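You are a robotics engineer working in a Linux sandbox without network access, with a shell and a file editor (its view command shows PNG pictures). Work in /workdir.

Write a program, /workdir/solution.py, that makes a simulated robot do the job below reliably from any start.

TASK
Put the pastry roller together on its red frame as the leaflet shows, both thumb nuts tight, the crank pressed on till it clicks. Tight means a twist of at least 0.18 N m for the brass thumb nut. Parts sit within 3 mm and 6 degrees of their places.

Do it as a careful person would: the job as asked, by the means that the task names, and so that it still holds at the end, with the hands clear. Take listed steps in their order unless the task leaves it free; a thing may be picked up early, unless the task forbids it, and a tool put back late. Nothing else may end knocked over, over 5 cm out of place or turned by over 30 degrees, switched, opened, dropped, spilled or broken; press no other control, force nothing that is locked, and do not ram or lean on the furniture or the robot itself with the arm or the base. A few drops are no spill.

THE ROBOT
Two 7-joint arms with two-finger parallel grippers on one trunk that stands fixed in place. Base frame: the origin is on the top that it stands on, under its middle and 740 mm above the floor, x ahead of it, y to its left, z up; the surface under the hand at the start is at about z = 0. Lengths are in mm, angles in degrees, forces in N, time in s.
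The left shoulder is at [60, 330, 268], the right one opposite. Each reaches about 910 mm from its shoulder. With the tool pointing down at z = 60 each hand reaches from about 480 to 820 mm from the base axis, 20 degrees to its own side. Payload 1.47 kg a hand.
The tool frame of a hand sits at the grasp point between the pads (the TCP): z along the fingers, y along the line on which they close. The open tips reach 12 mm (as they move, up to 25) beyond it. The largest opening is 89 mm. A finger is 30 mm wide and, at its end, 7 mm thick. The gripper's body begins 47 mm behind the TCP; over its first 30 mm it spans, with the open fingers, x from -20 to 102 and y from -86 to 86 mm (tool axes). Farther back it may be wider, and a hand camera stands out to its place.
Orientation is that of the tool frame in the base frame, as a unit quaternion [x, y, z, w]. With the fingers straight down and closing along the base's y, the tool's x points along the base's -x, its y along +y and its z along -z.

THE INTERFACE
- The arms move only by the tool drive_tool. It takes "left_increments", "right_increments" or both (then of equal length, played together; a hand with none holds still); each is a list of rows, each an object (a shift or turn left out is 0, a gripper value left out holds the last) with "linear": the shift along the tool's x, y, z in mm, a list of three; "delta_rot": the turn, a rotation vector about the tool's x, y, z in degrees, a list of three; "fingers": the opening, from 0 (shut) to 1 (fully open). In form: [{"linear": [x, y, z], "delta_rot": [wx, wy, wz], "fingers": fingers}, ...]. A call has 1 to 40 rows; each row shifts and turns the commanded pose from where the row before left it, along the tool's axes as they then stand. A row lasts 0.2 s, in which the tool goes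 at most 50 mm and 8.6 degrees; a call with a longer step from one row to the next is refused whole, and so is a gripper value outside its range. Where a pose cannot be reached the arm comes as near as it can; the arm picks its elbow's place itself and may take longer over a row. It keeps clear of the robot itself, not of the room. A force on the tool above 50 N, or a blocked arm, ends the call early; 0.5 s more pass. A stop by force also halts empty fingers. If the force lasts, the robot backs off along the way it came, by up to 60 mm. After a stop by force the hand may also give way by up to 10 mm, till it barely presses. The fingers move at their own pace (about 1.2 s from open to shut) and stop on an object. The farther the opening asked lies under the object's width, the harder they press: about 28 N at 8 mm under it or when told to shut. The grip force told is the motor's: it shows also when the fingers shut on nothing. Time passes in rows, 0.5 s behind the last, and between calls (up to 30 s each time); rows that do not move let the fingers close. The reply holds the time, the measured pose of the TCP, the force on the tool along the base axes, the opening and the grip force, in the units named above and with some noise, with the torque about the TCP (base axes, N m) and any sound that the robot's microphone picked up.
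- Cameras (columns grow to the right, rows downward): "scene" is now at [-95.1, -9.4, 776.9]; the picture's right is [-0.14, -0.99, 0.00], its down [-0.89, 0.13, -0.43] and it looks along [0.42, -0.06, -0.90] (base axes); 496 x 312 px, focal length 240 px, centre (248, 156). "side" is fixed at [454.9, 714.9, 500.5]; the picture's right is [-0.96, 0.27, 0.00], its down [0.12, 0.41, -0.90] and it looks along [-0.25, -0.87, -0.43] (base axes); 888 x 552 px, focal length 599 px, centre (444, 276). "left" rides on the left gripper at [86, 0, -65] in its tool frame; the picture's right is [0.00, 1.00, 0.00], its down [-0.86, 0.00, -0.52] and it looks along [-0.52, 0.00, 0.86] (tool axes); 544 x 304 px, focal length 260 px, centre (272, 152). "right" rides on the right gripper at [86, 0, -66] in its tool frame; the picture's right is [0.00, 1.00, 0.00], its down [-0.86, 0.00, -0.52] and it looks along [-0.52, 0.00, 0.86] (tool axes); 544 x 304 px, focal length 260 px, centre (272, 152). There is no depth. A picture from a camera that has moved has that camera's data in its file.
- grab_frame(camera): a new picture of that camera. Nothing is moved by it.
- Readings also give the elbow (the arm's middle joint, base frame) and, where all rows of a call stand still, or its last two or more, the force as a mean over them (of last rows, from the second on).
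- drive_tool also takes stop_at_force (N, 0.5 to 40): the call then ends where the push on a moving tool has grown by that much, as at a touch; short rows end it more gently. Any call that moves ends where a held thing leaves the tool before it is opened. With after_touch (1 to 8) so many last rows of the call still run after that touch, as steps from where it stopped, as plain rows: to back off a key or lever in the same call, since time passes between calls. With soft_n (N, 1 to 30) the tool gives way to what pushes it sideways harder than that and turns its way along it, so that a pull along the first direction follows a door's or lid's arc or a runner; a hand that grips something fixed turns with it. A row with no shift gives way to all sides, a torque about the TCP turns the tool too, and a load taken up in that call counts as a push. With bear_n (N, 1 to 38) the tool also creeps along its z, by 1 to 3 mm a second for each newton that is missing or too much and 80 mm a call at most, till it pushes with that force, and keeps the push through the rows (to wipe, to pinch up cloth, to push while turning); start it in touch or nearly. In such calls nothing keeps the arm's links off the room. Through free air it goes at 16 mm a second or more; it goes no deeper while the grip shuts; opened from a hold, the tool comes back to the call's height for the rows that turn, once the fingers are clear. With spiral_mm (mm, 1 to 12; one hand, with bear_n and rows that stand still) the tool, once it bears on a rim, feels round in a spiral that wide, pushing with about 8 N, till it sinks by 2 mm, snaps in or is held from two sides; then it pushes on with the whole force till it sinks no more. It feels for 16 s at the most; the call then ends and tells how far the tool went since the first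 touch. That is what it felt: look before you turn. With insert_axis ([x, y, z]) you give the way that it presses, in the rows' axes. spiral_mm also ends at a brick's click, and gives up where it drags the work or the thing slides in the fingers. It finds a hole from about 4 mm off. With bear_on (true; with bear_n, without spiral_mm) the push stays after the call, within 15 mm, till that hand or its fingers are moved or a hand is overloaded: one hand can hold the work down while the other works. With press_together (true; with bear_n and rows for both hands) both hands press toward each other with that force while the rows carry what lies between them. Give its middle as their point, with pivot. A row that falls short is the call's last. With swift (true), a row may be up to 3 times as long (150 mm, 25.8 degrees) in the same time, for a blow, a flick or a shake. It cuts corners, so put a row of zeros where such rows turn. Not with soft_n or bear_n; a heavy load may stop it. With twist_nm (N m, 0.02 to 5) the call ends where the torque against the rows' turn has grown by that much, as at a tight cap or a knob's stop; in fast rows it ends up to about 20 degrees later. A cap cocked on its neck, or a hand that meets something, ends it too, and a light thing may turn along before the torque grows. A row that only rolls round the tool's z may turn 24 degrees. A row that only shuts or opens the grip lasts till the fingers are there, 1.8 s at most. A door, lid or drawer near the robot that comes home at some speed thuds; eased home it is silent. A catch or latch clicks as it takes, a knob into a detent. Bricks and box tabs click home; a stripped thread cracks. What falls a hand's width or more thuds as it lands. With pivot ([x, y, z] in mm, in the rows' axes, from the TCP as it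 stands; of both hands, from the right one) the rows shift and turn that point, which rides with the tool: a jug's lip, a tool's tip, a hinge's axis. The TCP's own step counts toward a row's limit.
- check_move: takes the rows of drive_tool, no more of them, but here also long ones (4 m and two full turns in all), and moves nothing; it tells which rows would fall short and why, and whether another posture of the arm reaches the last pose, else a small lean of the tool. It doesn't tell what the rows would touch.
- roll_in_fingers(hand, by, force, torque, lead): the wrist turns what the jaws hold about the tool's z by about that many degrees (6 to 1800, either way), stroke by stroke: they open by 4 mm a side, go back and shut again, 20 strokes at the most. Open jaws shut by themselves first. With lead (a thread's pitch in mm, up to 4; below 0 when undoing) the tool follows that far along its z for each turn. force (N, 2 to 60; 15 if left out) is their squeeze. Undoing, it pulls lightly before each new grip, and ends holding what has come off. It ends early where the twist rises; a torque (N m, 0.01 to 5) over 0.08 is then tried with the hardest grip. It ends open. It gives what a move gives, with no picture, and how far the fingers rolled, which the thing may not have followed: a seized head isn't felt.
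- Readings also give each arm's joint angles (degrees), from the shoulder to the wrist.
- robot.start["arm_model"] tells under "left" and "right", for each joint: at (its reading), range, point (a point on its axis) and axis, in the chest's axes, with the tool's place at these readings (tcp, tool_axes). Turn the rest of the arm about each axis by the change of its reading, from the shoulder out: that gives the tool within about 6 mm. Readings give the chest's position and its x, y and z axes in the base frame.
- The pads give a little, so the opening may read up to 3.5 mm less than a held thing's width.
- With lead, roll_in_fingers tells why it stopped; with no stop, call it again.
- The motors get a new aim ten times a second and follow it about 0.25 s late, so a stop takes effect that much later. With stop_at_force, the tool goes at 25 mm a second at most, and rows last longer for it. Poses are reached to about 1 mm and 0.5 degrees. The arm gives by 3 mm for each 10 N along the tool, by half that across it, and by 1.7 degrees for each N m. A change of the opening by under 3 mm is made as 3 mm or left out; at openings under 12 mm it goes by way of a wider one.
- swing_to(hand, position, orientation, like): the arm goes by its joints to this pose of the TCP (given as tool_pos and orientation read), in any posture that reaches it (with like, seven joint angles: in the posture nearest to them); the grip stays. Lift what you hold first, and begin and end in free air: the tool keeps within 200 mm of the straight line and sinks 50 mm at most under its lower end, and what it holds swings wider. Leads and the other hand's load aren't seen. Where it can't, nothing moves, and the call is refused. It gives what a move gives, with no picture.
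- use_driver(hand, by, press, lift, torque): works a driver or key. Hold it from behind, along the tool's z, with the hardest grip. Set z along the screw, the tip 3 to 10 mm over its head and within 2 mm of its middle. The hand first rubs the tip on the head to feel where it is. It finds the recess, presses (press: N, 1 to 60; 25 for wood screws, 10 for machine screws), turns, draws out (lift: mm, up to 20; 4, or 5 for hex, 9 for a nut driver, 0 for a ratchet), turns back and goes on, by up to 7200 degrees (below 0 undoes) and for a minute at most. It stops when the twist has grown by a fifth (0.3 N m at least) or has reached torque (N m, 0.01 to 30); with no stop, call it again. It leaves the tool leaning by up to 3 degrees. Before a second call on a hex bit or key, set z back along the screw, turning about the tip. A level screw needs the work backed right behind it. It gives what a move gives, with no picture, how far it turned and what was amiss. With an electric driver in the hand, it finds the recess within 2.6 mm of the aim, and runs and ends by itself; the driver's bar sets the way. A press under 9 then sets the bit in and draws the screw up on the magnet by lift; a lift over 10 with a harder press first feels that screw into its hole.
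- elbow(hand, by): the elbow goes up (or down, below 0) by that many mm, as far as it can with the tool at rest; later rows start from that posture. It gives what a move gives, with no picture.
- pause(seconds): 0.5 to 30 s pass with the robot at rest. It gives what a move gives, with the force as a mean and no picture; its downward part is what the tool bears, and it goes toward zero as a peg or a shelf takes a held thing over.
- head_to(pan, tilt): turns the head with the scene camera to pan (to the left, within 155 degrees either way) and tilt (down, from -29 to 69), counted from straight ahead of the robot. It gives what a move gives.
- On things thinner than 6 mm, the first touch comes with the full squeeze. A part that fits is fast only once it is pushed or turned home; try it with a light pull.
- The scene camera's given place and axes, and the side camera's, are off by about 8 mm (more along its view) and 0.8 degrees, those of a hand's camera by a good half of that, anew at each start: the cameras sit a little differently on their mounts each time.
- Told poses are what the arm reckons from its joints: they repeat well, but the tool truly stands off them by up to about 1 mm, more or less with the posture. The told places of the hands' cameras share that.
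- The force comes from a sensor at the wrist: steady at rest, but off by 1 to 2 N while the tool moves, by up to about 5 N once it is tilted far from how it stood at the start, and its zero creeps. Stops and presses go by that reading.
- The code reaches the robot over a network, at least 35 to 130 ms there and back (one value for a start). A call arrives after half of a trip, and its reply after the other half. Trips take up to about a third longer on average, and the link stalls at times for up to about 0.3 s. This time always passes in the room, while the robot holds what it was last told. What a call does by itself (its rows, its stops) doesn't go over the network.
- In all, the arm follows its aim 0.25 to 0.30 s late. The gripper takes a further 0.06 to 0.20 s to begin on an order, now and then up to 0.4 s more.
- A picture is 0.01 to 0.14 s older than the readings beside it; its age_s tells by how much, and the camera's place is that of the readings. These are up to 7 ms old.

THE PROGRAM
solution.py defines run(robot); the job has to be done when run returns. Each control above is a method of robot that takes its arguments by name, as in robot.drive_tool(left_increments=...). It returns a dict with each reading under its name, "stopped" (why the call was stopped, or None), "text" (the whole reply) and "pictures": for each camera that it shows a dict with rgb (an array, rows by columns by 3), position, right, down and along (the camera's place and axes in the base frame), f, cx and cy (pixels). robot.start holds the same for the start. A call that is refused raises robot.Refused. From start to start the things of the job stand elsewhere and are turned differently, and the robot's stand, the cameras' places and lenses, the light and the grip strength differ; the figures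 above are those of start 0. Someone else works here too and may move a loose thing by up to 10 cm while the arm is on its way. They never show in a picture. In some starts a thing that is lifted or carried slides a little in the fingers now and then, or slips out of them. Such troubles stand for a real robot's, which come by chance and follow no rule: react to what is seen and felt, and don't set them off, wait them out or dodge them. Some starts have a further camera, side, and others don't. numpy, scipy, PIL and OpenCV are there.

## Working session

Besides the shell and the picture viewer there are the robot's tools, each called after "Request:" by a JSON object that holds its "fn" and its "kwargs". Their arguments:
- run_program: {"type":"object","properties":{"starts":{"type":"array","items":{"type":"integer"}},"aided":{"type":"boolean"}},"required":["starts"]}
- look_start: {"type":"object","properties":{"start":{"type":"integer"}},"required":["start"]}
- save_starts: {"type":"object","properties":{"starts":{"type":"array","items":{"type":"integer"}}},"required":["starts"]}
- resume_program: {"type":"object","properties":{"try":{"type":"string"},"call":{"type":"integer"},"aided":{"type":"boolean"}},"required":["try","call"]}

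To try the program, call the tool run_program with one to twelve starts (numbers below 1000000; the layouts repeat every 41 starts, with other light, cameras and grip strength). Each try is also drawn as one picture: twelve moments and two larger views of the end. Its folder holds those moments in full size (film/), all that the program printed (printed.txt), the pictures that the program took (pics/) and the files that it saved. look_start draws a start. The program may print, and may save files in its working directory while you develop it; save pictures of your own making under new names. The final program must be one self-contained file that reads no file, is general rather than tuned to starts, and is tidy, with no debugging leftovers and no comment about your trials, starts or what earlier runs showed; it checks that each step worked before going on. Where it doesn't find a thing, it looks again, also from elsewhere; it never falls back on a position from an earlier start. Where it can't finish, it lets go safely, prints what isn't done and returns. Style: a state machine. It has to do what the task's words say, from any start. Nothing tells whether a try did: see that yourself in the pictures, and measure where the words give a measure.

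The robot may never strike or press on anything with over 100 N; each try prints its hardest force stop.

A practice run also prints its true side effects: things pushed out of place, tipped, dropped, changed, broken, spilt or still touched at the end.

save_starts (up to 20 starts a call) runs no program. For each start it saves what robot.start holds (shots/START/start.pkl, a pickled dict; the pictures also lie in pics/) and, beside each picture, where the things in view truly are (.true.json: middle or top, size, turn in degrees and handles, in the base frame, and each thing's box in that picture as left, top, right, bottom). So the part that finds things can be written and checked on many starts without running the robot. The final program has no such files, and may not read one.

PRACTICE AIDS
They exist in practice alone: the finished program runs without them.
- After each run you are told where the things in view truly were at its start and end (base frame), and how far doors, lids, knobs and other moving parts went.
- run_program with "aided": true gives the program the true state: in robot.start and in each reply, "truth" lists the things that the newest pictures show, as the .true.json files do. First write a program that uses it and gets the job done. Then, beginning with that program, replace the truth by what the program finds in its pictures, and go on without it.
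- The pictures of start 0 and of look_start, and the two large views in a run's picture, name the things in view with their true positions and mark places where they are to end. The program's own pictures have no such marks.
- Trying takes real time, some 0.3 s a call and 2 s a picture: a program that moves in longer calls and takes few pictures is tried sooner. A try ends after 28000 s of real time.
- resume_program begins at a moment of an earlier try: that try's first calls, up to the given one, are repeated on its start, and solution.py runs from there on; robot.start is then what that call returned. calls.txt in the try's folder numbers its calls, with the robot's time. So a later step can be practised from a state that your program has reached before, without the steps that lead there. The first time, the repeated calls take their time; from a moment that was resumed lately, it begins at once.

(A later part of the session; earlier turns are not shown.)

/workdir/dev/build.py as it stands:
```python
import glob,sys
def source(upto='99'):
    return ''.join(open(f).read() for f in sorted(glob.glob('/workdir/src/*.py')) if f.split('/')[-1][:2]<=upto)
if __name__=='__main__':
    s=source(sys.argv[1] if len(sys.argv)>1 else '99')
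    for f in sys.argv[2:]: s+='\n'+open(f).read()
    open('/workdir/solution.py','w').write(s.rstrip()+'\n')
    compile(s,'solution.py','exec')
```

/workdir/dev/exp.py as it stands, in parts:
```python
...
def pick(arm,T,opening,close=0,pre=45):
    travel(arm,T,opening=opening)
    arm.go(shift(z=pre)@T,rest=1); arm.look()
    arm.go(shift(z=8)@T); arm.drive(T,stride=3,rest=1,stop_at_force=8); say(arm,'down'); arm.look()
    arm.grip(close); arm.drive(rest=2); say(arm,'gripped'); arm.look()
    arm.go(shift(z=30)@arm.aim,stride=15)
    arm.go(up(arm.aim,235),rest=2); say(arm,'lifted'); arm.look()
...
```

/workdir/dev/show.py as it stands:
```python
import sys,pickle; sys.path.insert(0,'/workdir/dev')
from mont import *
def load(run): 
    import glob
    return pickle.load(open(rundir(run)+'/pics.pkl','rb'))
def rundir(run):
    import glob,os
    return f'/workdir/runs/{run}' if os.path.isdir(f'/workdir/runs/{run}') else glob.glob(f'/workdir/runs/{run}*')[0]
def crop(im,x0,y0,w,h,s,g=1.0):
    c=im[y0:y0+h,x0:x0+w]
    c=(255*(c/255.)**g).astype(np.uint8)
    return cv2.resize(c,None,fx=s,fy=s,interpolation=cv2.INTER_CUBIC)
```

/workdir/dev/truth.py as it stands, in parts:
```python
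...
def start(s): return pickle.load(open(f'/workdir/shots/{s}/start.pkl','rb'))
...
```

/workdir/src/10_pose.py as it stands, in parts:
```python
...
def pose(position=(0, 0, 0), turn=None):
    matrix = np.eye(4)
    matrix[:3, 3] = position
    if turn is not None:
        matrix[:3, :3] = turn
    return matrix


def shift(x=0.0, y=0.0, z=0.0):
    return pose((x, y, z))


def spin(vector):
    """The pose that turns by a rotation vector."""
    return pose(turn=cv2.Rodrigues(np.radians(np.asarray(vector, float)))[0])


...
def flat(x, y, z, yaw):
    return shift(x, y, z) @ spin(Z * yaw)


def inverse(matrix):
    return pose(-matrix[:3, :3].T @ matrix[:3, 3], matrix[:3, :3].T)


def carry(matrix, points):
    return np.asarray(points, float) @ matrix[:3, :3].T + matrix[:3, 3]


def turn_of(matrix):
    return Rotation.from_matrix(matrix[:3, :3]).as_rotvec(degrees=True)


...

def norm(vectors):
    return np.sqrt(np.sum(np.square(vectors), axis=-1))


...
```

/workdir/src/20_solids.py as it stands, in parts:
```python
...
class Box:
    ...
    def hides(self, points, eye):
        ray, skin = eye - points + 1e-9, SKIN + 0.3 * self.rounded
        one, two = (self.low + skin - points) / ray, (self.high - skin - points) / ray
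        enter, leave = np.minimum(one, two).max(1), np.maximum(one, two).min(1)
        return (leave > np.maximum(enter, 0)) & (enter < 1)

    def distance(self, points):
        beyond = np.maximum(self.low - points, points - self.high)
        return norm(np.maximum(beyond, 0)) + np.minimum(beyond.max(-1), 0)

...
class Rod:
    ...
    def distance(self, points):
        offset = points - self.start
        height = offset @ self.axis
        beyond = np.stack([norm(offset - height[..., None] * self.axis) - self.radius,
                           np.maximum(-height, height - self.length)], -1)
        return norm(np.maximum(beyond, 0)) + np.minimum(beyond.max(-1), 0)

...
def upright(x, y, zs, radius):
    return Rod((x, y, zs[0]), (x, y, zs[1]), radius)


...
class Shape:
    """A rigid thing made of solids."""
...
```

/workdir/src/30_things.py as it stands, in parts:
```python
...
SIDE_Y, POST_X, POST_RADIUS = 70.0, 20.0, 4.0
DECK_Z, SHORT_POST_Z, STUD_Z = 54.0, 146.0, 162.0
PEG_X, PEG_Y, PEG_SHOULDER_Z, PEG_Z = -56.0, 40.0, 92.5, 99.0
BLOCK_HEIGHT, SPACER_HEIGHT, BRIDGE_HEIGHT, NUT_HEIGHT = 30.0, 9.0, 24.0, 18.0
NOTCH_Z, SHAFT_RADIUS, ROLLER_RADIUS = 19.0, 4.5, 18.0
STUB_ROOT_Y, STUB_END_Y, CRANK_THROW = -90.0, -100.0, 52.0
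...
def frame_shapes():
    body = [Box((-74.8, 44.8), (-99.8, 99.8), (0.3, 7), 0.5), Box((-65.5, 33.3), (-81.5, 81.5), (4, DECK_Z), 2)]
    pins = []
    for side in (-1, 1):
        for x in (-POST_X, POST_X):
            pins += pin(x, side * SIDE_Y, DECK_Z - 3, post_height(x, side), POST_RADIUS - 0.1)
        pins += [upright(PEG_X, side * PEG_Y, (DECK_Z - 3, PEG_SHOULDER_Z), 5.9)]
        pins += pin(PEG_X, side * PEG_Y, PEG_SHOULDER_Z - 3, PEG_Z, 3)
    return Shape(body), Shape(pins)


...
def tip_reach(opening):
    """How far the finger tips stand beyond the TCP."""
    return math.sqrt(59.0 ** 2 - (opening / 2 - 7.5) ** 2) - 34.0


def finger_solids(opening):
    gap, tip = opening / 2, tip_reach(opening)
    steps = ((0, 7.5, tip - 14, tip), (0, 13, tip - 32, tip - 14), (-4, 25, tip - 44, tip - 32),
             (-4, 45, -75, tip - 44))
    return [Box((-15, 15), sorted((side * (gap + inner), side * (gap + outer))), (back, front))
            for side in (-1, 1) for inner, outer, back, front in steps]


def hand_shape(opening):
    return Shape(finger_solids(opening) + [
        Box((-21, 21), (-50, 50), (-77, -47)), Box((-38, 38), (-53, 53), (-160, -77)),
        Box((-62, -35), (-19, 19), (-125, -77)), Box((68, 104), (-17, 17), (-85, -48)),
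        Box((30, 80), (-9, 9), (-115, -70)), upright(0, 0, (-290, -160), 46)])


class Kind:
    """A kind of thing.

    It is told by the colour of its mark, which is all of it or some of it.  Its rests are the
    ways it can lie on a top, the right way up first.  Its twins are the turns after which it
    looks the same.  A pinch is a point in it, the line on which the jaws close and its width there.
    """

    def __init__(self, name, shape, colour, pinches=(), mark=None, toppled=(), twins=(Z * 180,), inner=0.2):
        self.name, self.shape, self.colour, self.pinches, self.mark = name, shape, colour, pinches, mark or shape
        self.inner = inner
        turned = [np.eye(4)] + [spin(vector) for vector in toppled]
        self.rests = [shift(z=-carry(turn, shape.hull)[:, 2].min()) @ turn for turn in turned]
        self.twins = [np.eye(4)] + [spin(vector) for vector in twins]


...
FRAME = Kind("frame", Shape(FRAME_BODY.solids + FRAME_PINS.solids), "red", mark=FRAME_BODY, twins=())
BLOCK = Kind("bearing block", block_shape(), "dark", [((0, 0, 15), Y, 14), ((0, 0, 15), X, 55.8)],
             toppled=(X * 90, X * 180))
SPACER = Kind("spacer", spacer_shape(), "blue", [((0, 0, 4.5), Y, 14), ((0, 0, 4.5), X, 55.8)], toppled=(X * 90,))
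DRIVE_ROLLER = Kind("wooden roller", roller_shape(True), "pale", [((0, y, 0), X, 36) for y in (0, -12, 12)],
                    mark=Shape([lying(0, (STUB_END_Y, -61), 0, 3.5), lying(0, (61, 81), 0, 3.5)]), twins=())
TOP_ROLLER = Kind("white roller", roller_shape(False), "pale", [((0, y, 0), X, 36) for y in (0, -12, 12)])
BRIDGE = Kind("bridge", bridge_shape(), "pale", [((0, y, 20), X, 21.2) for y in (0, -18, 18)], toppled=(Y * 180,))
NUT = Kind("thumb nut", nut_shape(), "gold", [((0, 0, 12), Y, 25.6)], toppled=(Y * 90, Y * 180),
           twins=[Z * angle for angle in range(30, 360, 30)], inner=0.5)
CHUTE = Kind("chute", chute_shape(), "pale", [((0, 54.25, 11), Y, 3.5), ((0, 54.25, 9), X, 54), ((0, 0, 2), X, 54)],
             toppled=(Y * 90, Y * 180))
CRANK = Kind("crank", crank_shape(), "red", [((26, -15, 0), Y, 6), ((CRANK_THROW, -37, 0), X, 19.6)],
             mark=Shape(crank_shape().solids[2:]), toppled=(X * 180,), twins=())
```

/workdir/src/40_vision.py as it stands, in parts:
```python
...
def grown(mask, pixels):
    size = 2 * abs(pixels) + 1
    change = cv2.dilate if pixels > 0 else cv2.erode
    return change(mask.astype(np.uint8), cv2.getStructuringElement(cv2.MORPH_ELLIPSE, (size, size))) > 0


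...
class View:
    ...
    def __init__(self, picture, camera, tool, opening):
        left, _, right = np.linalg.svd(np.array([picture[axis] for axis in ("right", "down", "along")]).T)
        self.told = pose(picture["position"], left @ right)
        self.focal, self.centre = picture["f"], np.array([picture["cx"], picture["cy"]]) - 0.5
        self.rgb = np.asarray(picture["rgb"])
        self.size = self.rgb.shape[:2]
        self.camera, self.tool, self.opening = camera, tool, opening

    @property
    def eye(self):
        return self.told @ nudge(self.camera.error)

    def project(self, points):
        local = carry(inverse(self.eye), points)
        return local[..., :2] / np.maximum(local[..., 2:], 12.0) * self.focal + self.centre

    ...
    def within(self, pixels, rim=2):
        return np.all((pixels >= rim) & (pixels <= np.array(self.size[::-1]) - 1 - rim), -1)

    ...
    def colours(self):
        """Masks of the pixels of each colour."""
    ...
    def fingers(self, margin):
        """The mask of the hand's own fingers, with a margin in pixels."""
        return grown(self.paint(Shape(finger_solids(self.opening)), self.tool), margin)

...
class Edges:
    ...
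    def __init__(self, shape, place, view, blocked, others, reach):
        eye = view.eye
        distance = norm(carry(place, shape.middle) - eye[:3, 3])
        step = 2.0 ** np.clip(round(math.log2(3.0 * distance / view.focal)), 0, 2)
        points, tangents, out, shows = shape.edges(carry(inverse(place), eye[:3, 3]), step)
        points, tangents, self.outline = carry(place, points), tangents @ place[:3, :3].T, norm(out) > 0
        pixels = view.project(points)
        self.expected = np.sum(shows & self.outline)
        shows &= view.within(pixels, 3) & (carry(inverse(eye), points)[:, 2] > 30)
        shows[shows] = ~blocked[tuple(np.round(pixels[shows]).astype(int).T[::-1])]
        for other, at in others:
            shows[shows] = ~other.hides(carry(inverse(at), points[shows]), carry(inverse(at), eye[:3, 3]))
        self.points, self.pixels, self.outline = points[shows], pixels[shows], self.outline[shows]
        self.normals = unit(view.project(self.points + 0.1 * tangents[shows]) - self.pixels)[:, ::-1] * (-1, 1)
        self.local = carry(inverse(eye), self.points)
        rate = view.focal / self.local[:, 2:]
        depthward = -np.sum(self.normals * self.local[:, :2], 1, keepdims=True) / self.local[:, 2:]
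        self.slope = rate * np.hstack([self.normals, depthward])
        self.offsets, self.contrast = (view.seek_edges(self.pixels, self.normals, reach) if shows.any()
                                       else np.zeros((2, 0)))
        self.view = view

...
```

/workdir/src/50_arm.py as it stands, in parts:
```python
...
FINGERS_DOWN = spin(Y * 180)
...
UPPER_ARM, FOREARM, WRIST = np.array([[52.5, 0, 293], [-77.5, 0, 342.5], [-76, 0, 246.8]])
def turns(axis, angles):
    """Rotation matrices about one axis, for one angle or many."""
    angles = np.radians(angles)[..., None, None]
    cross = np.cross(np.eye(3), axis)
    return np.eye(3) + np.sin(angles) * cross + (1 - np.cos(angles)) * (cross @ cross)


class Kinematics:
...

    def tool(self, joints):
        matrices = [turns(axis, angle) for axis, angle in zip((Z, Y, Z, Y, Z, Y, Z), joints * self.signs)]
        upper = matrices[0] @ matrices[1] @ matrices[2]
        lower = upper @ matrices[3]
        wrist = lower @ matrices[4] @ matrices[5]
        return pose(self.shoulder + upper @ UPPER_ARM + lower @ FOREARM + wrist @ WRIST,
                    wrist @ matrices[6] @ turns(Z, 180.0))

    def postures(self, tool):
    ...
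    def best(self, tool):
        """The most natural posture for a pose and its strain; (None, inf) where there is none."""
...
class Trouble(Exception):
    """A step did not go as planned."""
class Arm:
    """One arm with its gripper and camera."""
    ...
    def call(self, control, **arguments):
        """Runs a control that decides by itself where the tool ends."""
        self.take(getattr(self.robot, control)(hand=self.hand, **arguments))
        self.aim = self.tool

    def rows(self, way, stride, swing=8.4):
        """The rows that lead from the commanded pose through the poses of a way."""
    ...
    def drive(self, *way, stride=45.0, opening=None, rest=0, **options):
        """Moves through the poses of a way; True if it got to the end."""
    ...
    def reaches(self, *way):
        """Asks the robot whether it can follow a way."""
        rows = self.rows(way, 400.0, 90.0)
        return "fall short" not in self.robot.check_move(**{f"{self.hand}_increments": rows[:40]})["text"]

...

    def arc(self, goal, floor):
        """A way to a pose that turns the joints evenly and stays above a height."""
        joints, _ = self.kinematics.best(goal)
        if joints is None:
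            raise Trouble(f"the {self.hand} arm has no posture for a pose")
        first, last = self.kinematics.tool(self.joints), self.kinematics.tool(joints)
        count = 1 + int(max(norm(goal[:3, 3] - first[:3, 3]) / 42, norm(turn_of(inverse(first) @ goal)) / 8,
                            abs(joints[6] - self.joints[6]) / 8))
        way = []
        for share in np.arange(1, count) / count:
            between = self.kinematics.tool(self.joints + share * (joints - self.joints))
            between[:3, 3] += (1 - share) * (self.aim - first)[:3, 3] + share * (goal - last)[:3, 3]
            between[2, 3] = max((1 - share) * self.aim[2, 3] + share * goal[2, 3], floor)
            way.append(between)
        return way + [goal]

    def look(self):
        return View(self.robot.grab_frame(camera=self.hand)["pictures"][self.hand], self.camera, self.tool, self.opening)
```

View /workdir/pics/a.png

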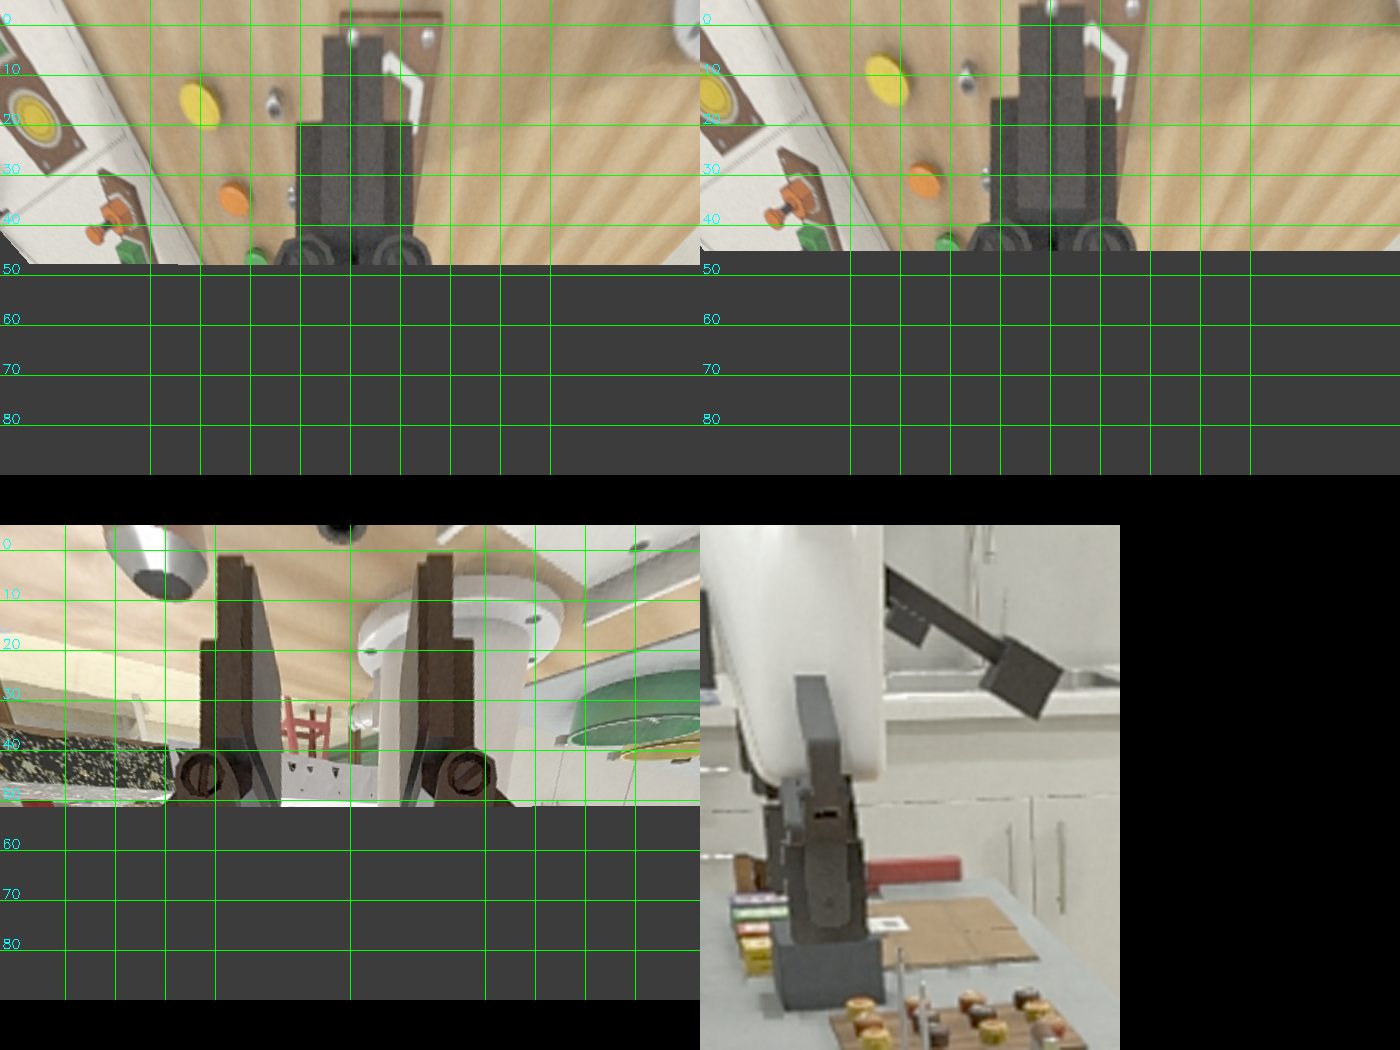

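```bash
cd /workdir && python3 - <<'E'
import re
p='src/30_things.py'; s=open(p).read()
old=s[s.index('def finger_solids'):s.index('class Kind')]
new='''def finger_solids(opening):
    gap, tip = opening / 2, tip_reach(opening)
    steps = ((7.5, 0, 17), (11.5, 17, 38), (17, 38, 50), (30, 50, 58), (58 - 0.37 * gap, 58, 110))
    return [Box((-15, 15), sorted((side * gap, side * (gap + thickness))), (tip - back, tip - front))
            for side in (-1, 1) for thickness, front, back in steps]


@functools.cache
def hand_shape(opening):
    """The gripper with its camera, and the room that they sweep as they back off."""
    return Shape(finger_solids(opening) + [
        Box((-21, 21), (-50, 50), (-77, -47)), Box((-38, 38), (-53, 53), (-160, -77)),
        Box((-62, -35), (-19, 19), (-200, -77)), Box((68, 104), (-17, 17), (-200, -48)),
        Box((30, 80), (-9, 9), (-200, -70)), upright(0, 0, (-290, -160), 46)])


'''
s=s.replace(old,new)
s=s.replace("DECK_Z, SHORT_POST_Z, STUD_Z = 54.0,","DECK_Z, SHORT_POST_Z, STUD_Z = 54.5,")
s=s.replace("(4, DECK_Z), 2)","(4, DECK_Z - 0.5), 2)")
s=s.replace("""        self.inner = inner
""","""        self.inner, self.cloud = inner, shape.cloud(4.0 if pinches else 6.0)
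""")
open(p,'w').write(s)

p='src/40_vision.py'; s=open(p).read()
s=s.replace("""        self.camera, self.tool, self.opening = camera, tool, opening
""","""        self.camera, self.tool, self.opening = camera, tool, opening
        self.load = []
""")
s=s.replace("        for other, at in others:\n            shows[shows]","        for other, at in [*others, *view.load]:\n            shows[shows]")
open(p,'w').write(s)

p='src/50_arm.py'; s=open(p).read()
old=s[s.index('    def arc('):s.index('    def look(')]
new='''    def step_to(self, goal, **options):
        """Moves to a pose nearby, allowing for how far the tool stands off its aim."""
        return self.drive(self.aim @ inverse(self.tool) @ goal, rest=2, **options)

    def arc(self, start, goal):
        """A way between two poses that turns the joints evenly; the start lies near the tool."""
        joints, _ = self.kinematics.best(goal)
        if joints is None:
            raise Trouble(f"the {self.hand} arm has no posture for a pose")
        first, last = self.kinematics.tool(self.joints), self.kinematics.tool(joints)
        count = 1 + int(max(norm(goal[:3, 3] - start[:3, 3]) / 42, norm(turn_of(inverse(first) @ goal)) / 8,
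                            abs(joints[6] - self.joints[6]) / 8))
        way = []
        for share in np.arange(1, count) / count:
            between = self.kinematics.tool(self.joints + share * (joints - self.joints))
            between[:3, 3] += (1 - share) * (start - first)[:3, 3] + share * (goal - last)[:3, 3]
            between[0, 3] = min(between[0, 3], max(start[0, 3], goal[0, 3], 380))
            between[2, 3] = (1 - share) * start[2, 3] + share * goal[2, 3]
            way.append(between)
        return way + [goal]

    def raise_elbow(self):
        if abs(self.joints[2] * math.sin(math.radians(self.joints[1]))) > 14:
            self.call("elbow", by=200)

'''
s=s.replace(old,new)
s=s.replace('''        rows = self.rows(way, 400.0, 90.0)
        return "fall short" not in self.robot.check_move(**{f"{self.hand}_increments": rows[:40]})["text"]''',
'''        rows = self.rows(way if len(way) < 30 else [way[0], *way[1:-4:2], *way[-4:]], 400.0, 90.0)
        return "fall short" not in self.robot.check_move(**{f"{self.hand}_increments": rows[:40]})["text"]''')
s=s.replace('''    def tool(self, joints):
        matrices = [turns(axis, angle) for axis, angle in zip((Z, Y, Z, Y, Z, Y, Z), joints * self.signs)]
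        upper = matrices[0] @ matrices[1] @ matrices[2]
        lower = upper @ matrices[3]
        wrist = lower @ matrices[4] @ matrices[5]
        return pose(self.shoulder + upper @ UPPER_ARM + lower @ FOREARM + wrist @ WRIST,
                    wrist @ matrices[6] @ turns(Z, 180.0))
''','''    def links(self, joints):
        """Where the elbow and the wrist are, and the tool's pose."""
        matrices = [turns(axis, angle) for axis, angle in zip((Z, Y, Z, Y, Z, Y, Z), joints * self.signs)]
        upper = matrices[0] @ matrices[1] @ matrices[2]
        lower = upper @ matrices[3]
        hand = lower @ matrices[4] @ matrices[5]
        elbow = self.shoulder + upper @ UPPER_ARM
        wrist = elbow + lower @ FOREARM
        return elbow, wrist, pose(wrist + hand @ WRIST, hand @ matrices[6] @ turns(Z, 180.0))

    def tool(self, joints):
        return self.links(joints)[2]
''')
open(p,'w').write(s)
E
cat > src/60_room.py <<'E'


# ---------------------------------------------------------------- the room

CELL = 5.0
CELLS = np.stack(np.meshgrid(np.arange(-100, 760, CELL), np.arange(-950, 600, CELL), 0.0, indexing="ij"), -1)[:, :, 0]
STANDS = Shape([upright(60, y, zs, radius) for y in (-330, 330) for zs, radius in (((0, 12), 64), ((0, 330), 50))]
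               + [upright(0, 0, (0, 110), 50), Rod((0, 0, 100), (-50, 0, 450), 30)])
STANDS_CLOUD = STANDS.cloud(10.0)


def distances_to(mask):
    return CELL * cv2.distanceTransform((~mask).view(np.uint8), cv2.DIST_L2, 5)


def cell_of(points):
    indices = np.round((np.asarray(points)[..., :2] - CELLS[0, 0, :2]) / CELL).astype(int)
    return tuple(np.clip(indices, 0, np.array(CELLS.shape[:2]) - 1).T)


def footprint(points):
    mask = np.zeros(CELLS.shape[:2], bool)
    mask[cell_of(points)] = True
    return mask


class Room:
    """What is known of the place: the bare wood, the leaflets behind it, the frame and the parts."""

    def __init__(self):
        self.bare = np.zeros(CELLS.shape[:2], bool)
        self.frame, self.built, self.loose = None, [], []
        self.backdrop = self.strange = np.zeros((0, 3))

    def note_wood(self, view):
        """Marks the wood that a view shows; brown drawings on a leaflet don't join the top's front."""
        _, labels = cv2.connectedComponents(grown(view.colours["wood"] & ~view.fingers(4), -1).view(np.uint8))
        pixels = view.project(CELLS)
        inside = view.within(pixels) & (carry(inverse(view.eye), CELLS)[..., 2] > 30)
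        pieces = np.zeros(self.bare.shape, int)
        pieces[inside] = labels[tuple(np.round(pixels[inside]).astype(int).T[::-1])]
        self.bare |= np.isin(pieces, pieces[CELLS[..., 0] < 400]) & (pieces > 0)

    def kit_test(self):
        """A test of whether a spot is on or at the wood round the frame."""
        near = distances_to(self.bare) < 45
        return lambda spot: spot[0] > -30 and abs(spot[1] - self.frame[1, 3]) < 520 and near[cell_of(spot)]

    def outline(self):
        """Takes all that rises behind the wood for leaflets, and all else that is unknown for low things."""
        self.bare |= grown(footprint(self.cloud()), 2)
        xs, ys, (frame_x, frame_y) = CELLS[:, 0, 0], CELLS[0, :, 1], self.frame[:2, 3]
        fronts = np.max(grown(grown(self.bare, -1), 1) * xs[:, None], 0).clip(frame_x + 125)
        wall = np.median(fronts[np.abs(ys - frame_y) < 150]) + 185
        self.backdrop = np.array([(min(front + 0.72 * z, wall), y, z)
                                  for front, y in zip(fronts[::2], ys[::2]) for z in range(0, 480, 12)])
        edges = CELLS[~grown(self.bare, 1) & grown(self.bare, 5) & (CELLS[..., 0] < fronts)]
        self.strange = np.vstack([edges + 15 * Z, edges + 35 * Z])

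    def standing(self):
        """The frame and what is on it, as kinds and places."""
        return [(FRAME, self.frame)] + self.built

    def shapes(self):
        return [(kind.shape, place) for kind, place in self.standing()]

    def cloud(self, without=None):
        things = self.standing() + [(thing.kind, thing.place) for thing in self.loose if thing is not without]
        return np.vstack([carry(place, kind.cloud) for kind, place in things])

    def obstacles(self, without=None):
        return Obstacles(self.cloud(without), self.backdrop, self.strange)

    def free_spots(self, radius, without=None):
        """Spots on the wood that have so much room round them, with the room that each has."""
        room = distances_to(~self.bare | footprint(self.cloud(without)))[::4, ::4]
        spots = CELLS[::4, ::4]
        offset = spots - self.frame[:3, 3]
        good = (room > radius) & (spots[..., 0] > 130) & (offset[..., 0] < 130) & (np.abs(offset[..., 1]) < 360)
        return spots[good], room[good]


class Obstacles:
    """Points on all that a hand must keep clear of."""

    def __init__(self, things, backdrop, strange):
        self.points = np.vstack([things, backdrop, STANDS_CLOUD])
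        self.margins = np.repeat([0.0, 7.0, 7.0], [len(things), len(backdrop), len(STANDS_CLOUD)])
        self.room_points, self.strange = np.vstack([things, backdrop]), strange

    @staticmethod
    def gap(shape, place, points, margins=0.0):
        """The least distance from a shape to points, as far as 30 mm."""
        local = carry(inverse(place), points)
        near = np.all((local > shape.corners[0] - 37) & (local < shape.corners[-1] + 37), 1)
        return np.min(shape.distance(local[near]) - np.broadcast_to(margins, len(points))[near], initial=30.0)

    def clearance(self, shape, place):
        return self.gap(shape, place, self.points, self.margins)

    def cost(self, arm, tool, opening):
        """How awkward it is for an arm to be at a pose; infinite where it can't be."""
        joints, strain = arm.kinematics.best(tool)
        if joints is None:
            return math.inf
        hand = hand_shape(round(opening))
        elbow, wrist, _ = arm.kinematics.links(joints)
        gap = min(self.clearance(hand, tool), Rod(wrist, elbow, 1).distance(self.room_points).min() - 70)
        if gap < 1.5:
            return math.inf
        return strain + 6 * max(1 - gap / 12, 0) ** 2 + 3 * min(max(1 - self.gap(hand, tool, self.strange) / 8, 0), 2)
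E
cat > src/70_plan.py <<'E'


# ---------------------------------------------------------------- grips and steps

class Grip:
    """How a hand holds a thing: the tool's pose in the thing's axes, and the thing's width there."""

    def __init__(self, tips, width, flaw=0.0):
        self.tool, self.width, self.flaw = tips @ shift(z=-tip_reach(width)), width, flaw


def from_above(spot, yaw, width):
    return Grip(flat(*spot, yaw) @ FINGERS_DOWN, width)


PAD = np.array([(x, 0, -z) for x in np.arange(-13.5, 14, 1.5) for z in np.arange(1.5, 20, 1.5)])


def pad_area(kind, tips, width):
    """How much of a pad lies on a thing, in square mm."""
    return 2.25 * min(np.count_nonzero(kind.shape.distance(carry(tips, PAD + side * (width / 2 - 1.4) * Y)) < 0)
                      for side in (-1, 1))


def slanting_grips(kind, place):
    """Grips with which a thing can be taken off the top, straight or aslant."""
    grips = []
    for (centre, axis, width), twin, side in itertools.product(kind.pinches, kind.twins[:6], (-1, 1)):
        closing, middle = side * (place @ twin)[:3, :3] @ axis, carry(place @ twin, centre)
        if abs(closing[2]) > 0.2:
            continue
        for lean in (0, 15, -15, 30, -30, 42, -42, 55, -55):
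            turn = spin(Z * math.degrees(math.atan2(-closing[0], closing[1]))) @ spin(Y * lean) @ FINGERS_DOWN
            aside = -9 * math.sin(math.radians(lean)) * (width < 30)
            tips = shift(*middle) @ turn @ shift(aside, 0, 9)
            sunk = 1.8 - carry(tips, [(-15, 0, 0), (15, 0, 0)])[:, 2].min()
            tips = inverse(place) @ tips @ shift(z=-max(sunk, 0) / math.cos(math.radians(lean)))
            area = pad_area(kind, tips, width)
            grip = Grip(tips, width, (lean / 35) ** 2 + 40 / max(area, 1))
            if (area >= 18 and not any(np.allclose(grip.tool, other.tool, atol=0.5) for other in grips)
                    and hand_shape(round(width + 8)).distance(carry(inverse(grip.tool), kind.cloud)).min() > 1):
                grips.append(grip)
    return grips


class Step:
    """One part to put on.

    Its place is in the frame's axes, and it comes there against the direction `back`.  It first
    meets the work `entry` mm short of its place and is let go `release` mm short of it.
    """

    def __init__(self, label, kind, place, grips, entry, release=0.0, back=Z):
        self.label, self.kind, self.place, self.grips = label, kind, place, grips
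        self.entry, self.release, self.back = entry, release, back

    def short_by(self, distance):
        return shift(*self.back * distance) @ self.place


def leaflet_steps():
    block = [from_above((0, 0, 18), yaw, 14) for yaw in (0, 180)]
    spacer = [from_above((0, 0, 1.8), yaw, 14) for yaw in (0, 180)]
    roller = [from_above((0, -12 * side, -9), 90 * side, 36) for side in (-1, 1)]
    bridge = [from_above((0, 0, 12), yaw, 21.2) for yaw in (90, -90)]
    nut = [from_above((0, 0, 7), yaw, 25.6) for yaw in range(0, 360, 45)]
    chute = [from_above((0, y, 5.5), yaw, 3.5) for y in (-54.25, 54.25) for yaw in (0, 180)]
    crank = [from_above((26, -15, -8), yaw, 6) for yaw in (0, 180)]
    first, spacers, second, top = DECK_Z + np.cumsum([0, BLOCK_HEIGHT, SPACER_HEIGHT, BLOCK_HEIGHT])
    axle, sides = NOTCH_Z + SHAFT_RADIUS, (("left", SIDE_Y), ("right", -SIDE_Y))
    nuts = top + BRIDGE_HEIGHT
    return [
        *(Step(f"lower {side} block", BLOCK, shift(0, y, first), block, STUD_Z - first, 22) for side, y in sides),
        Step("wooden roller", DRIVE_ROLLER, shift(z=first + axle), roller, 26),
        *(Step(f"{side} spacer", SPACER, shift(0, y, spacers), spacer, STUD_Z - spacers, 13) for side, y in sides),
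        *(Step(f"upper {side} block", BLOCK, shift(0, y, second), block, STUD_Z - second) for side, y in sides),
        Step("white roller", TOP_ROLLER, shift(z=second + axle), roller, 26),
        Step("bridge", BRIDGE, shift(z=top), bridge, STUD_Z - top),
        *(Step(f"{side} thumb nut", NUT, shift(-POST_X * np.sign(y), y, nuts), nut, STUD_Z - nuts) for side, y in sides),
        Step("chute", CHUTE, shift(PEG_X, 0, PEG_SHOULDER_Z), chute, PEG_Z - PEG_SHOULDER_Z),
        Step("crank", CRANK, shift(0, STUB_ROOT_Y, first + axle) @ spin(Y * 50), crank, STUB_ROOT_Y - STUB_END_Y, back=-Y)]


class Pick:
    """A way to take a thing: the arm, the grip and the opening with which the fingers come.

    The twin tells how the thing's axes lie in those of its sighting.  A pick with a stopover
    only brings the thing to that place on the top, from where it can be taken as its step needs.
    """

    def __init__(self, arm, thing, twin, grip, opening, cost, stopover=None):
        self.arm, self.thing, self.twin, self.grip = arm, thing, twin, grip
        self.opening, self.cost, self.stopover = opening, cost, stopover

    @property
    def tool(self):
        return self.thing.place @ self.twin @ self.grip.tool


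def cheapest_opening(obstacles, arm, tool, width):
    return min((obstacles.cost(arm, tool, width + spare) + extra, width + spare) for spare, extra in ((18, 0), (9, 1.5)))


def direct_picks(room, arms, step, thing):
    """The picks after which a thing can go straight to its place."""
    if thing.place[2, 2] < 0.9:
        return []
    obstacles, picks = room.obstacles(thing), []
    for arm, grip in itertools.product(arms, step.grips):
        tools = [room.frame @ step.short_by(distance) @ grip.tool for distance in (step.release, step.entry + 50)]
        placing = max(arm.kinematics.best(tool)[1] for tool in tools)
        placing += 8 * max(1 - Obstacles.gap(hand_shape(round(grip.width)), tools[0], STANDS_CLOUD) / 30, 0)
        for twin in step.kind.twins if placing < math.inf else ():
            cost, opening = cheapest_opening(obstacles, arm, thing.place @ twin @ grip.tool, grip.width)
            if cost < math.inf:
                picks.append(Pick(arm, thing, twin, grip, opening, cost + 2 * placing))
    return picks


def slanting_picks(room, arms, thing):
    """All picks that get a thing off the top."""
    obstacles, picks = room.obstacles(thing), []
    for arm, grip in itertools.product(arms, slanting_grips(thing.kind, thing.place)):
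        cost, opening = cheapest_opening(obstacles, arm, thing.place @ grip.tool, grip.width)
        if cost < math.inf:
            picks.append(Pick(arm, thing, np.eye(4), grip, opening, cost + grip.flaw))
    return picks


class Thing:
    """A loose part and where it lies."""

    def __init__(self, kind, place):
        self.kind, self.place = kind, place

    @property
    def spot(self):
        return carry(self.place, self.kind.shape.middle)


def stopovers(room, arms, step, arm, thing, hold, opening):
    """Places where an arm can set down what it holds, so that the step can go on from there."""
    kind, obstacles = thing.kind, room.obstacles(thing)
    spots, free = room.free_spots(norm(kind.shape.corners[0] - kind.shape.middle) * 0.7 + 15, thing)
    reach = norm(spots[:, None, :2] - [one.kinematics.shoulder[:2] for one in arms])
    merit = np.minimum(free, 90) - 0.5 * np.maximum(260 - reach.min(1), 0) - 0.05 * norm(spots - room.frame[:3, 3])
    tried = []
    for spot in spots[np.argsort(-merit)]:
        if len(tried) < 12 and all(norm(spot - other) > 50 for other in tried):
            tried.append(spot)
            places = [flat(*spot, yaw) @ kind.rests[0] @ shift(*-kind.shape.middle * (1, 1, 0)) for yaw in range(0, 360, 30)]
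            costs = [obstacles.cost(arm, place @ inverse(hold), opening) for place in places]
            for cost, k in sorted(zip(costs, range(12))):
                if cost < 8 and obstacles.clearance(kind.shape, places[k]) > 15:
                    later = Thing(kind, places[k])
                    if any(pick.cost < 12 for pick in direct_picks(room, arms, step, later)):
                        yield places[k]
E
cat > dev/t_plan.py <<'E'
exec(open('/workdir/dev/lab.py').read())
NAMES={'bearing block':BLOCK,'roller spacer':SPACER,'wooden drive roller':DRIVE_ROLLER,'white top roller':TOP_ROLLER,'roller bridge':BRIDGE,'brass thumb nut':NUT,'feed chute':CHUTE,'roller crank':CRANK}
def true_place(t):
    k=NAMES[t['name']]; yaw=t['yaw']+{BLOCK:90,SPACER:90,DRIVE_ROLLER:0,TOP_ROLLER:0,BRIDGE:90,NUT:0,CHUTE:90,CRANK:0}[k]
    P=flat(0,0,0,yaw)@k.rests[0]; P[:2,3]+=(np.array(t['centre'])-carry(P,k.shape.middle))[:2]
    return k,P
class FakeRobot:
    def __init__(s,n): s.start=dict(start(n)); s.start.setdefault('stopped',None); s.start.setdefault('text','')
def fake(s):
    r=FakeRobot(s); arms=[Arm(r,'left'),Arm(r,'right')]
    room=Room(); T=things(s)
    lf=[t for t in T if t['name']=='pastry roller leaflet']
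    if lf: fx,fy=lf[0]['centre'][0]-279,lf[0]['centre'][1]; fx=290 if fx<315 else 340
    else: fx,fy={3:(340,-360),5:(290,-130),29:(340,-290)}[s]
    w=[t for t in T if t['name']=='wooden drive roller'][0]
    room.frame=flat(fx,fy,0,0)
    room.loose=[Thing(*true_place(t)) for t in T if t['name'] in NAMES]
    x,y=CELLS[...,0],CELLS[...,1]
    room.bare=(y>fy-390)&(x<fx+375)&~((abs(y-fy)<215)&(x>fx+180))&~((y>fy+420)&(x>fx+170))&(STANDS.distance(CELLS)>3)
    room.outline()
    return room,arms,w['centre'][1]-fy
if __name__=='__main__':
  for s in eval(sys.argv[1]):
    room,arms,dy=fake(s); t0=time.time(); line=''
    for step in leaflet_steps():
        ths=[t for t in room.loose if t.kind is step.kind]
        if not ths: line+=' ?'; continue
        P=[p for t in ths for p in direct_picks(room,arms,step,t)]
        if P: p=min(P,key=lambda p:p.cost); line+=f' {step.kind.name[:2]}{p.arm.hand[0].upper()}{p.cost:.0f}'
        else:
            P=[p for t in ths for p in slanting_picks(room,arms,t)]
            if not P: line+=f' {step.kind.name[:2]}XXXX{ths[0].spot[:2].round()}'; p=Pick(None,ths[0],0,0,0,0)
            else:
                p=min(P,key=lambda p:p.cost); so=next(stopovers(room,arms,step,p.arm,p.thing,inverse(p.grip.tool),p.opening),None)
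                line+=f' {step.kind.name[:2]}~{p.arm.hand[0].upper()}{p.cost:.0f}/{np.degrees(np.arccos(-p.tool[2,2])):.0f}'+('' if so is not None else 'NOSTOP')
        room.loose.remove(p.thing); room.built.append((step.kind,room.frame@step.place))
    print(s,room.frame[:2,3],'%.0f %.0fs'%(dy,time.time()-t0),line,flush=True)
E
python3 dev/t_plan.py "range(8)"
```

```text
0 [290. -67.] -140 15s  beR0 beL0 wo~R3/15 spL0 spL0 beR0 beL0 whL0 brR0 thL0 th~R1/15 chL0 crR1
1 [340. -11.] -148 4s  beR0 beR0 woL0 spL0 spR0 beR0 beR5 whL0 brR3 thL0 thL0 chL0 crR0
2 [ 340. -263.] -147 7s  beL0 beR1 woR2 spL0 spR2 beL0 be~L1/30 whR0 brR0 thR0 th~L1/15 chR3 crR0
3 [ 340. -360.] -150 7s  beR1 beR0 wo~R7/30 sp~L2/15 sp~L4/15 beR2 beR3 whR0 brR0 thR1 thR1 chR3 crR0
4 [340. -39.] -155 5s  beR0 beL0 woL4 spR0 spR0 beR0 beL0 whR0 brR0 thR0 thR0 chL0 crR0
5 [ 290. -130.] -136 19s  beR0 beL0 woL0 spR0 spL1 beR0 beL4 whR0 brL0 thR0 th~L4/30 chR0 crR1
6 [340. -71.] -139 6s  beL0 beR0 woR1 spL5 sp~R3/15 beL0 beR0 whL0 brL0 thR0 thR0 chL0 crR2
7 [340. -74.] -160 17s  beL0 beR0 woL0 spL1 sp~R2/15 beR1 be~L1/30 whR0 brR0 thR1 thL2 chL0 crR0
```

```bash
cd /workdir && python3 - <<'E'
p='src/70_plan.py'; s=open(p).read()
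s=s.replace('''def from_above(spot, yaw, width):
    return Grip(flat(*spot, yaw) @ FINGERS_DOWN, width)''','''def from_above(spot, yaw, width, flaw=0.0):
    return Grip(flat(*spot, yaw) @ FINGERS_DOWN, width, flaw)''')
s=s.replace("roller = [from_above((0, -12 * side, -9), 90 * side, 36) for side in (-1, 1)]","roller = [from_above((0, -off * side, -9), 90 * side, 36, off / 12 - 1) for side in (-1, 1) for off in (12, 24, 36)]")
s=s.replace("cost + 2 * placing))","cost + 2 * placing + grip.flaw))")
open(p,'w').write(s)
E
OMP_NUM_THREADS=1 OPENBLAS_NUM_THREADS=1 python3 -m cProfile -s tottime dev/t_plan.py "(0,5,7)" | head -30
```

```text
0 [290. -67.] -140 14s  beR0 beL0 woR2 spL0 spL0 beR0 beL0 whL0 brR0 thL0 th~R1/15 chL0 crR1
5 [ 290. -130.] -136 22s  beR0 beL0 woL0 spR0 spL1 beR0 beL4 whR0 brL0 thR0 th~L4/30 chR0 crR1
7 [340. -74.] -160 18s  beL0 beR0 woL0 spL1 sp~R2/15 beR1 be~L1/30 whR0 brR0 thR1 thL2 chL0 crR0
         13081849 function calls (13059022 primitive calls) in 55.127 seconds

   Ordered by: internal time

   ncalls  tottime  percall  cumtime  percall filename:lineno(function)
   457673   33.203    0.000   33.203    0.000 {method 'reduce' of 'numpy.ufunc' objects}
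   133253    4.811    0.000   26.370    0.000 SRC:130(distance)
    16080    3.014    0.000   13.929    0.001 SRC:175(distance)
     8683    2.265    0.000   35.230    0.004 SRC:961(gap)
   226501    1.563    0.000   12.556    0.000 SRC:61(norm)
    11098    1.356    0.000    1.360    0.000 SRC:49(carry)
     6880    1.302    0.000    4.749    0.001 SRC:730(postures)
   101610    1.003    0.000    3.465    0.000 numeric.py:1556(cross)
    73376    0.910    0.000    3.681    0.000 SRC:702(turns)
   609660    0.862    0.000    1.356    0.000 numeric.py:1420(normalize_axis_tuple)
   304830    0.585    0.000    2.206    0.000 numeric.py:1482(moveaxis)
     6880    0.401    0.000    5.325    0.001 SRC:757(best)
   265166    0.263    0.000   11.209    0.000 fromnumeric.py:69(_wrapreduction)
    29892    0.263    0.000    0.285    0.000 shape_base.py:380(stack)
   165452    0.244    0.000    0.327    0.000 _twodim_base_impl.py:176(eye)
   246903    0.205    0.000   11.084    0.000 fromnumeric.py:2338(sum)
  1219320    0.172    0.000    0.254    0.000 numeric.py:1469(<genexpr>)
2024422/2023106    0.161    0.000    0.162    0.000 {built-in method builtins.len}
   910908    0.128    0.000    0.128    0.000 {built-in method builtins.isinstance}
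   944385    0.127    0.000    0.127    0.000 {built-in method numpy.lib.array_utils.normalize_axis_index}
    34638    0.108    0.000    0.363    0.000 SRC:65(unit)
     5732    0.099    0.000    2.120    0.000 SRC:717(links)
```

```bash
cd /workdir && python3 - <<'E'
p='src/10_pose.py'; s=open(p).read()
s=s.replace('''def norm(vectors):
    return np.sqrt(np.sum(np.square(vectors), axis=-1))
''','''def raised(matrix, height):
    return shift(z=max(height - matrix[2, 3], 0.0)) @ matrix


def norm(vectors):
    return np.sqrt(np.einsum("...i,...i->...", vectors, vectors))


def largest(vectors):
    return np.maximum(np.maximum(vectors[..., 0], vectors[..., 1]), vectors[..., 2])
''')
open(p,'w').write(s)
p='src/20_solids.py'; s=open(p).read()
s=s.replace("enter, leave = np.minimum(one, two).max(1), np.maximum(one, two).min(1)","enter, leave = largest(np.minimum(one, two)), -largest(-np.maximum(one, two))")
s=s.replace('''        beyond = np.maximum(self.low - points, points - self.high)
        return norm(np.maximum(beyond, 0)) + np.minimum(beyond.max(-1), 0)''','''        beyond = np.maximum(self.low - points, points - self.high)
        return norm(np.maximum(beyond, 0)) + np.minimum(largest(beyond), 0)''')
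s=s.replace('''        beyond = np.stack([norm(offset - height[..., None] * self.axis) - self.radius,
                           np.maximum(-height, height - self.length)], -1)
        return norm(np.maximum(beyond, 0)) + np.minimum(beyond.max(-1), 0)''','''        beside = norm(offset - height[..., None] * self.axis) - self.radius
        beyond = np.maximum(-height, height - self.length)
        return np.hypot(np.maximum(beside, 0), np.maximum(beyond, 0)) + np.minimum(np.maximum(beside, beyond), 0)''')
open(p,'w').write(s)
p='src/60_room.py'; s=open(p).read()
s=s.replace("near = np.all((local > shape.corners[0] - 37) & (local < shape.corners[-1] + 37), 1)","near = largest(np.maximum(shape.corners[0] - local, local - shape.corners[-1])) < 37")
s=s.replace("        gap = min(self.clearance(hand, tool), Rod(wrist, elbow, 1).distance(self.room_points).min() - 70)","        gap = min(self.clearance(hand, tool), Rod(wrist, elbow, 70).distance(self.tall).min())")
s=s.replace("        self.room_points, self.strange = np.vstack([things, backdrop]), strange","        self.tall, self.strange = np.vstack([things[things[:, 2] > 90], backdrop[::3]]), strange")
open(p,'w').write(s)
p='src/70_plan.py'; s=open(p).read()
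old=s[s.index('def direct_picks'):s.index('class Thing')]
new='''def direct_picks(room, arms, step, thing):
    """The picks after which a thing can go straight to its place."""
    obstacles = room.obstacles(thing)
    for arm, grip in itertools.product(arms, step.grips) if thing.place[2, 2] > 0.9 else ():
        tools = [room.frame @ step.short_by(distance) @ grip.tool for distance in (step.release, step.entry + 50)]
        placing = max(arm.kinematics.best(tool)[1] for tool in tools)
        placing += 8 * (1 - Obstacles.gap(hand_shape(round(grip.width)), tools[0], STANDS_CLOUD) / 30)
        for twin in step.kind.twins if placing < math.inf else ():
            cost, opening = cheapest_opening(obstacles, arm, thing.place @ twin @ grip.tool, grip.width)
            if cost < math.inf:
                yield Pick(arm, thing, twin, grip, opening, cost + 2 * placing + grip.flaw)


def slanting_picks(room, arms, thing):
    """All picks that get a thing off the top."""
    obstacles = room.obstacles(thing)
    for arm, grip in itertools.product(arms, slanting_grips(thing.kind, thing.place)):
        cost, opening = cheapest_opening(obstacles, arm, thing.place @ grip.tool, grip.width)
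        if cost < math.inf:
            yield Pick(arm, thing, np.eye(4), grip, opening, cost + grip.flaw)


'''
s=s.replace(old,new)
s=s.replace('''    return min((obstacles.cost(arm, tool, width + spare) + extra, width + spare) for spare, extra in ((18, 0), (9, 1.5)))''','''    wide = obstacles.cost(arm, tool, width + 18), width + 18
    return wide if wide[0] < 1.5 else min(wide, (obstacles.cost(arm, tool, width + 9) + 1.5, width + 9))''')
s=s.replace("nut = [from_above((0, 0, 7), yaw, 25.6) for yaw in range(0, 360, 45)]","nut = [from_above((0, 0, 7), yaw, 25.6) for yaw in range(0, 360, 90)]")
s=s.replace('''    The twin tells how the thing's axes lie in those of its sighting.  A pick with a stopover
    only brings the thing to that place on the top, from where it can be taken as its step needs.
    """

    def __init__(self, arm, thing, twin, grip, opening, cost, stopover=None):
        self.arm, self.thing, self.twin, self.grip = arm, thing, twin, grip
        self.opening, self.cost, self.stopover = opening, cost, stopover
''','''    The twin tells how the thing's axes lie in those of its sighting.
    """

    def __init__(self, arm, thing, twin, grip, opening, cost):
        self.arm, self.thing, self.twin, self.grip, self.opening = arm, thing, twin, grip, opening
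        self.cost = cost + max(-np.sign(arm.kinematics.shoulder[1]) * thing.spot[1] - 80, 0) / 60
''')
open(p,'w').write(s)
E
export OMP_NUM_THREADS=1 OPENBLAS_NUM_THREADS=1; (python3 dev/t_plan.py "range(0,20)" > /tmp/p1.txt & python3 dev/t_plan.py "range(20,40)" > /tmp/p2.txt; wait); cat /tmp/p1.txt /tmp/p2.txt
```

```text
0 [290. -67.] -140 3s  beR0 beL2 woR2 spR0 spL0 beR1 beR3 whR0 brL0 thR0 th~R1/15 chL3 crR1
1 [340. -11.] -148 1s  beR0 beL1 woL2 spR0 spR4 beR2 beR7 whR0 brR3 thL0 thL0 chL3 crR0
2 [ 340. -263.] -147 2s  beR0 beR3 woR2 spL0 spR2 beL2 be~R3/30 whR0 brR0 thL0 th~R3/30 chR3 crR0
3 [ 340. -360.] -150 2s  beR1 beR0 woR5 sp~R4/30 sp~L9/15 beR2 beR3 whR0 brR0 thR1 th~R1/15 chR3 crR0
4 [340. -39.] -155 1s  beR0 beR0 woR3 spR0 spL0 beL0 beL1 whR0 brR2 thL1 thR3 chL4 crR0
5 [ 290. -130.] -136 5s  beR0 beL0 woR0 spR0 spL1 beR1 beL5 whR0 brL0 thR0 th~L4/30 chR0 crR1
6 [340. -71.] -139 2s  beR0 beL0 woR1 spL5 sp~R3/15 beR2 beL2 whR0 brL0 thR1 thR2 chL0 crR2
7 [340. -74.] -160 5s  beL0 beL1 woR1 spL1 sp~R2/15 beR2 be~L1/30 whR0 brL0 thR1 th~R1/15 chL2 crR0
8 [340.  -8.] -161 2s  beL0 beL0 woR1 spL0 spR1 beR1 beL4 whR0 brL1 thL1 thR3 chL2 crR0
20 [290. -43.] -159 2s  beL0 beL0 woR1 spR2 spR1 beL1 beL1 whR3 brL0 thL0 thL1 chL5 crR1
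21 [340. -69.] -134 2s  beR0 beL0 woR3 spL2 spR4 beL1 beR1 whR0 brL0 thR0 thR0 chL2 crR0Traceback (most recent call last):
  File "/workdir/dev/t_plan.py", line 32, in <module>
    if not P: line+=f' {step.kind.name[:2]}XXXX{ths[0].spot[:2].round()}'; p=Pick(None,ths[0],0,0,0,0)
                                                                             ~~~~^^^^^^^^^^^^^^^^^^^^^
  File "SRC", line 1081, in __init__
AttributeError: 'NoneType' object has no attribute 'kinematics'
Traceback (most recent call last):
  File "/workdir/dev/t_plan.py", line 32, in <module>
    if not P: line+=f' {step.kind.name[:2]}XXXX{ths[0].spot[:2].round()}'; p=Pick(None,ths[0],0,0,0,0)
                                                                             ~~~~^^^^^^^^^^^^^^^^^^^^^
  File "SRC", line 1081, in __init__
AttributeError: 'NoneType' object has no attribute 'kinematics'
```

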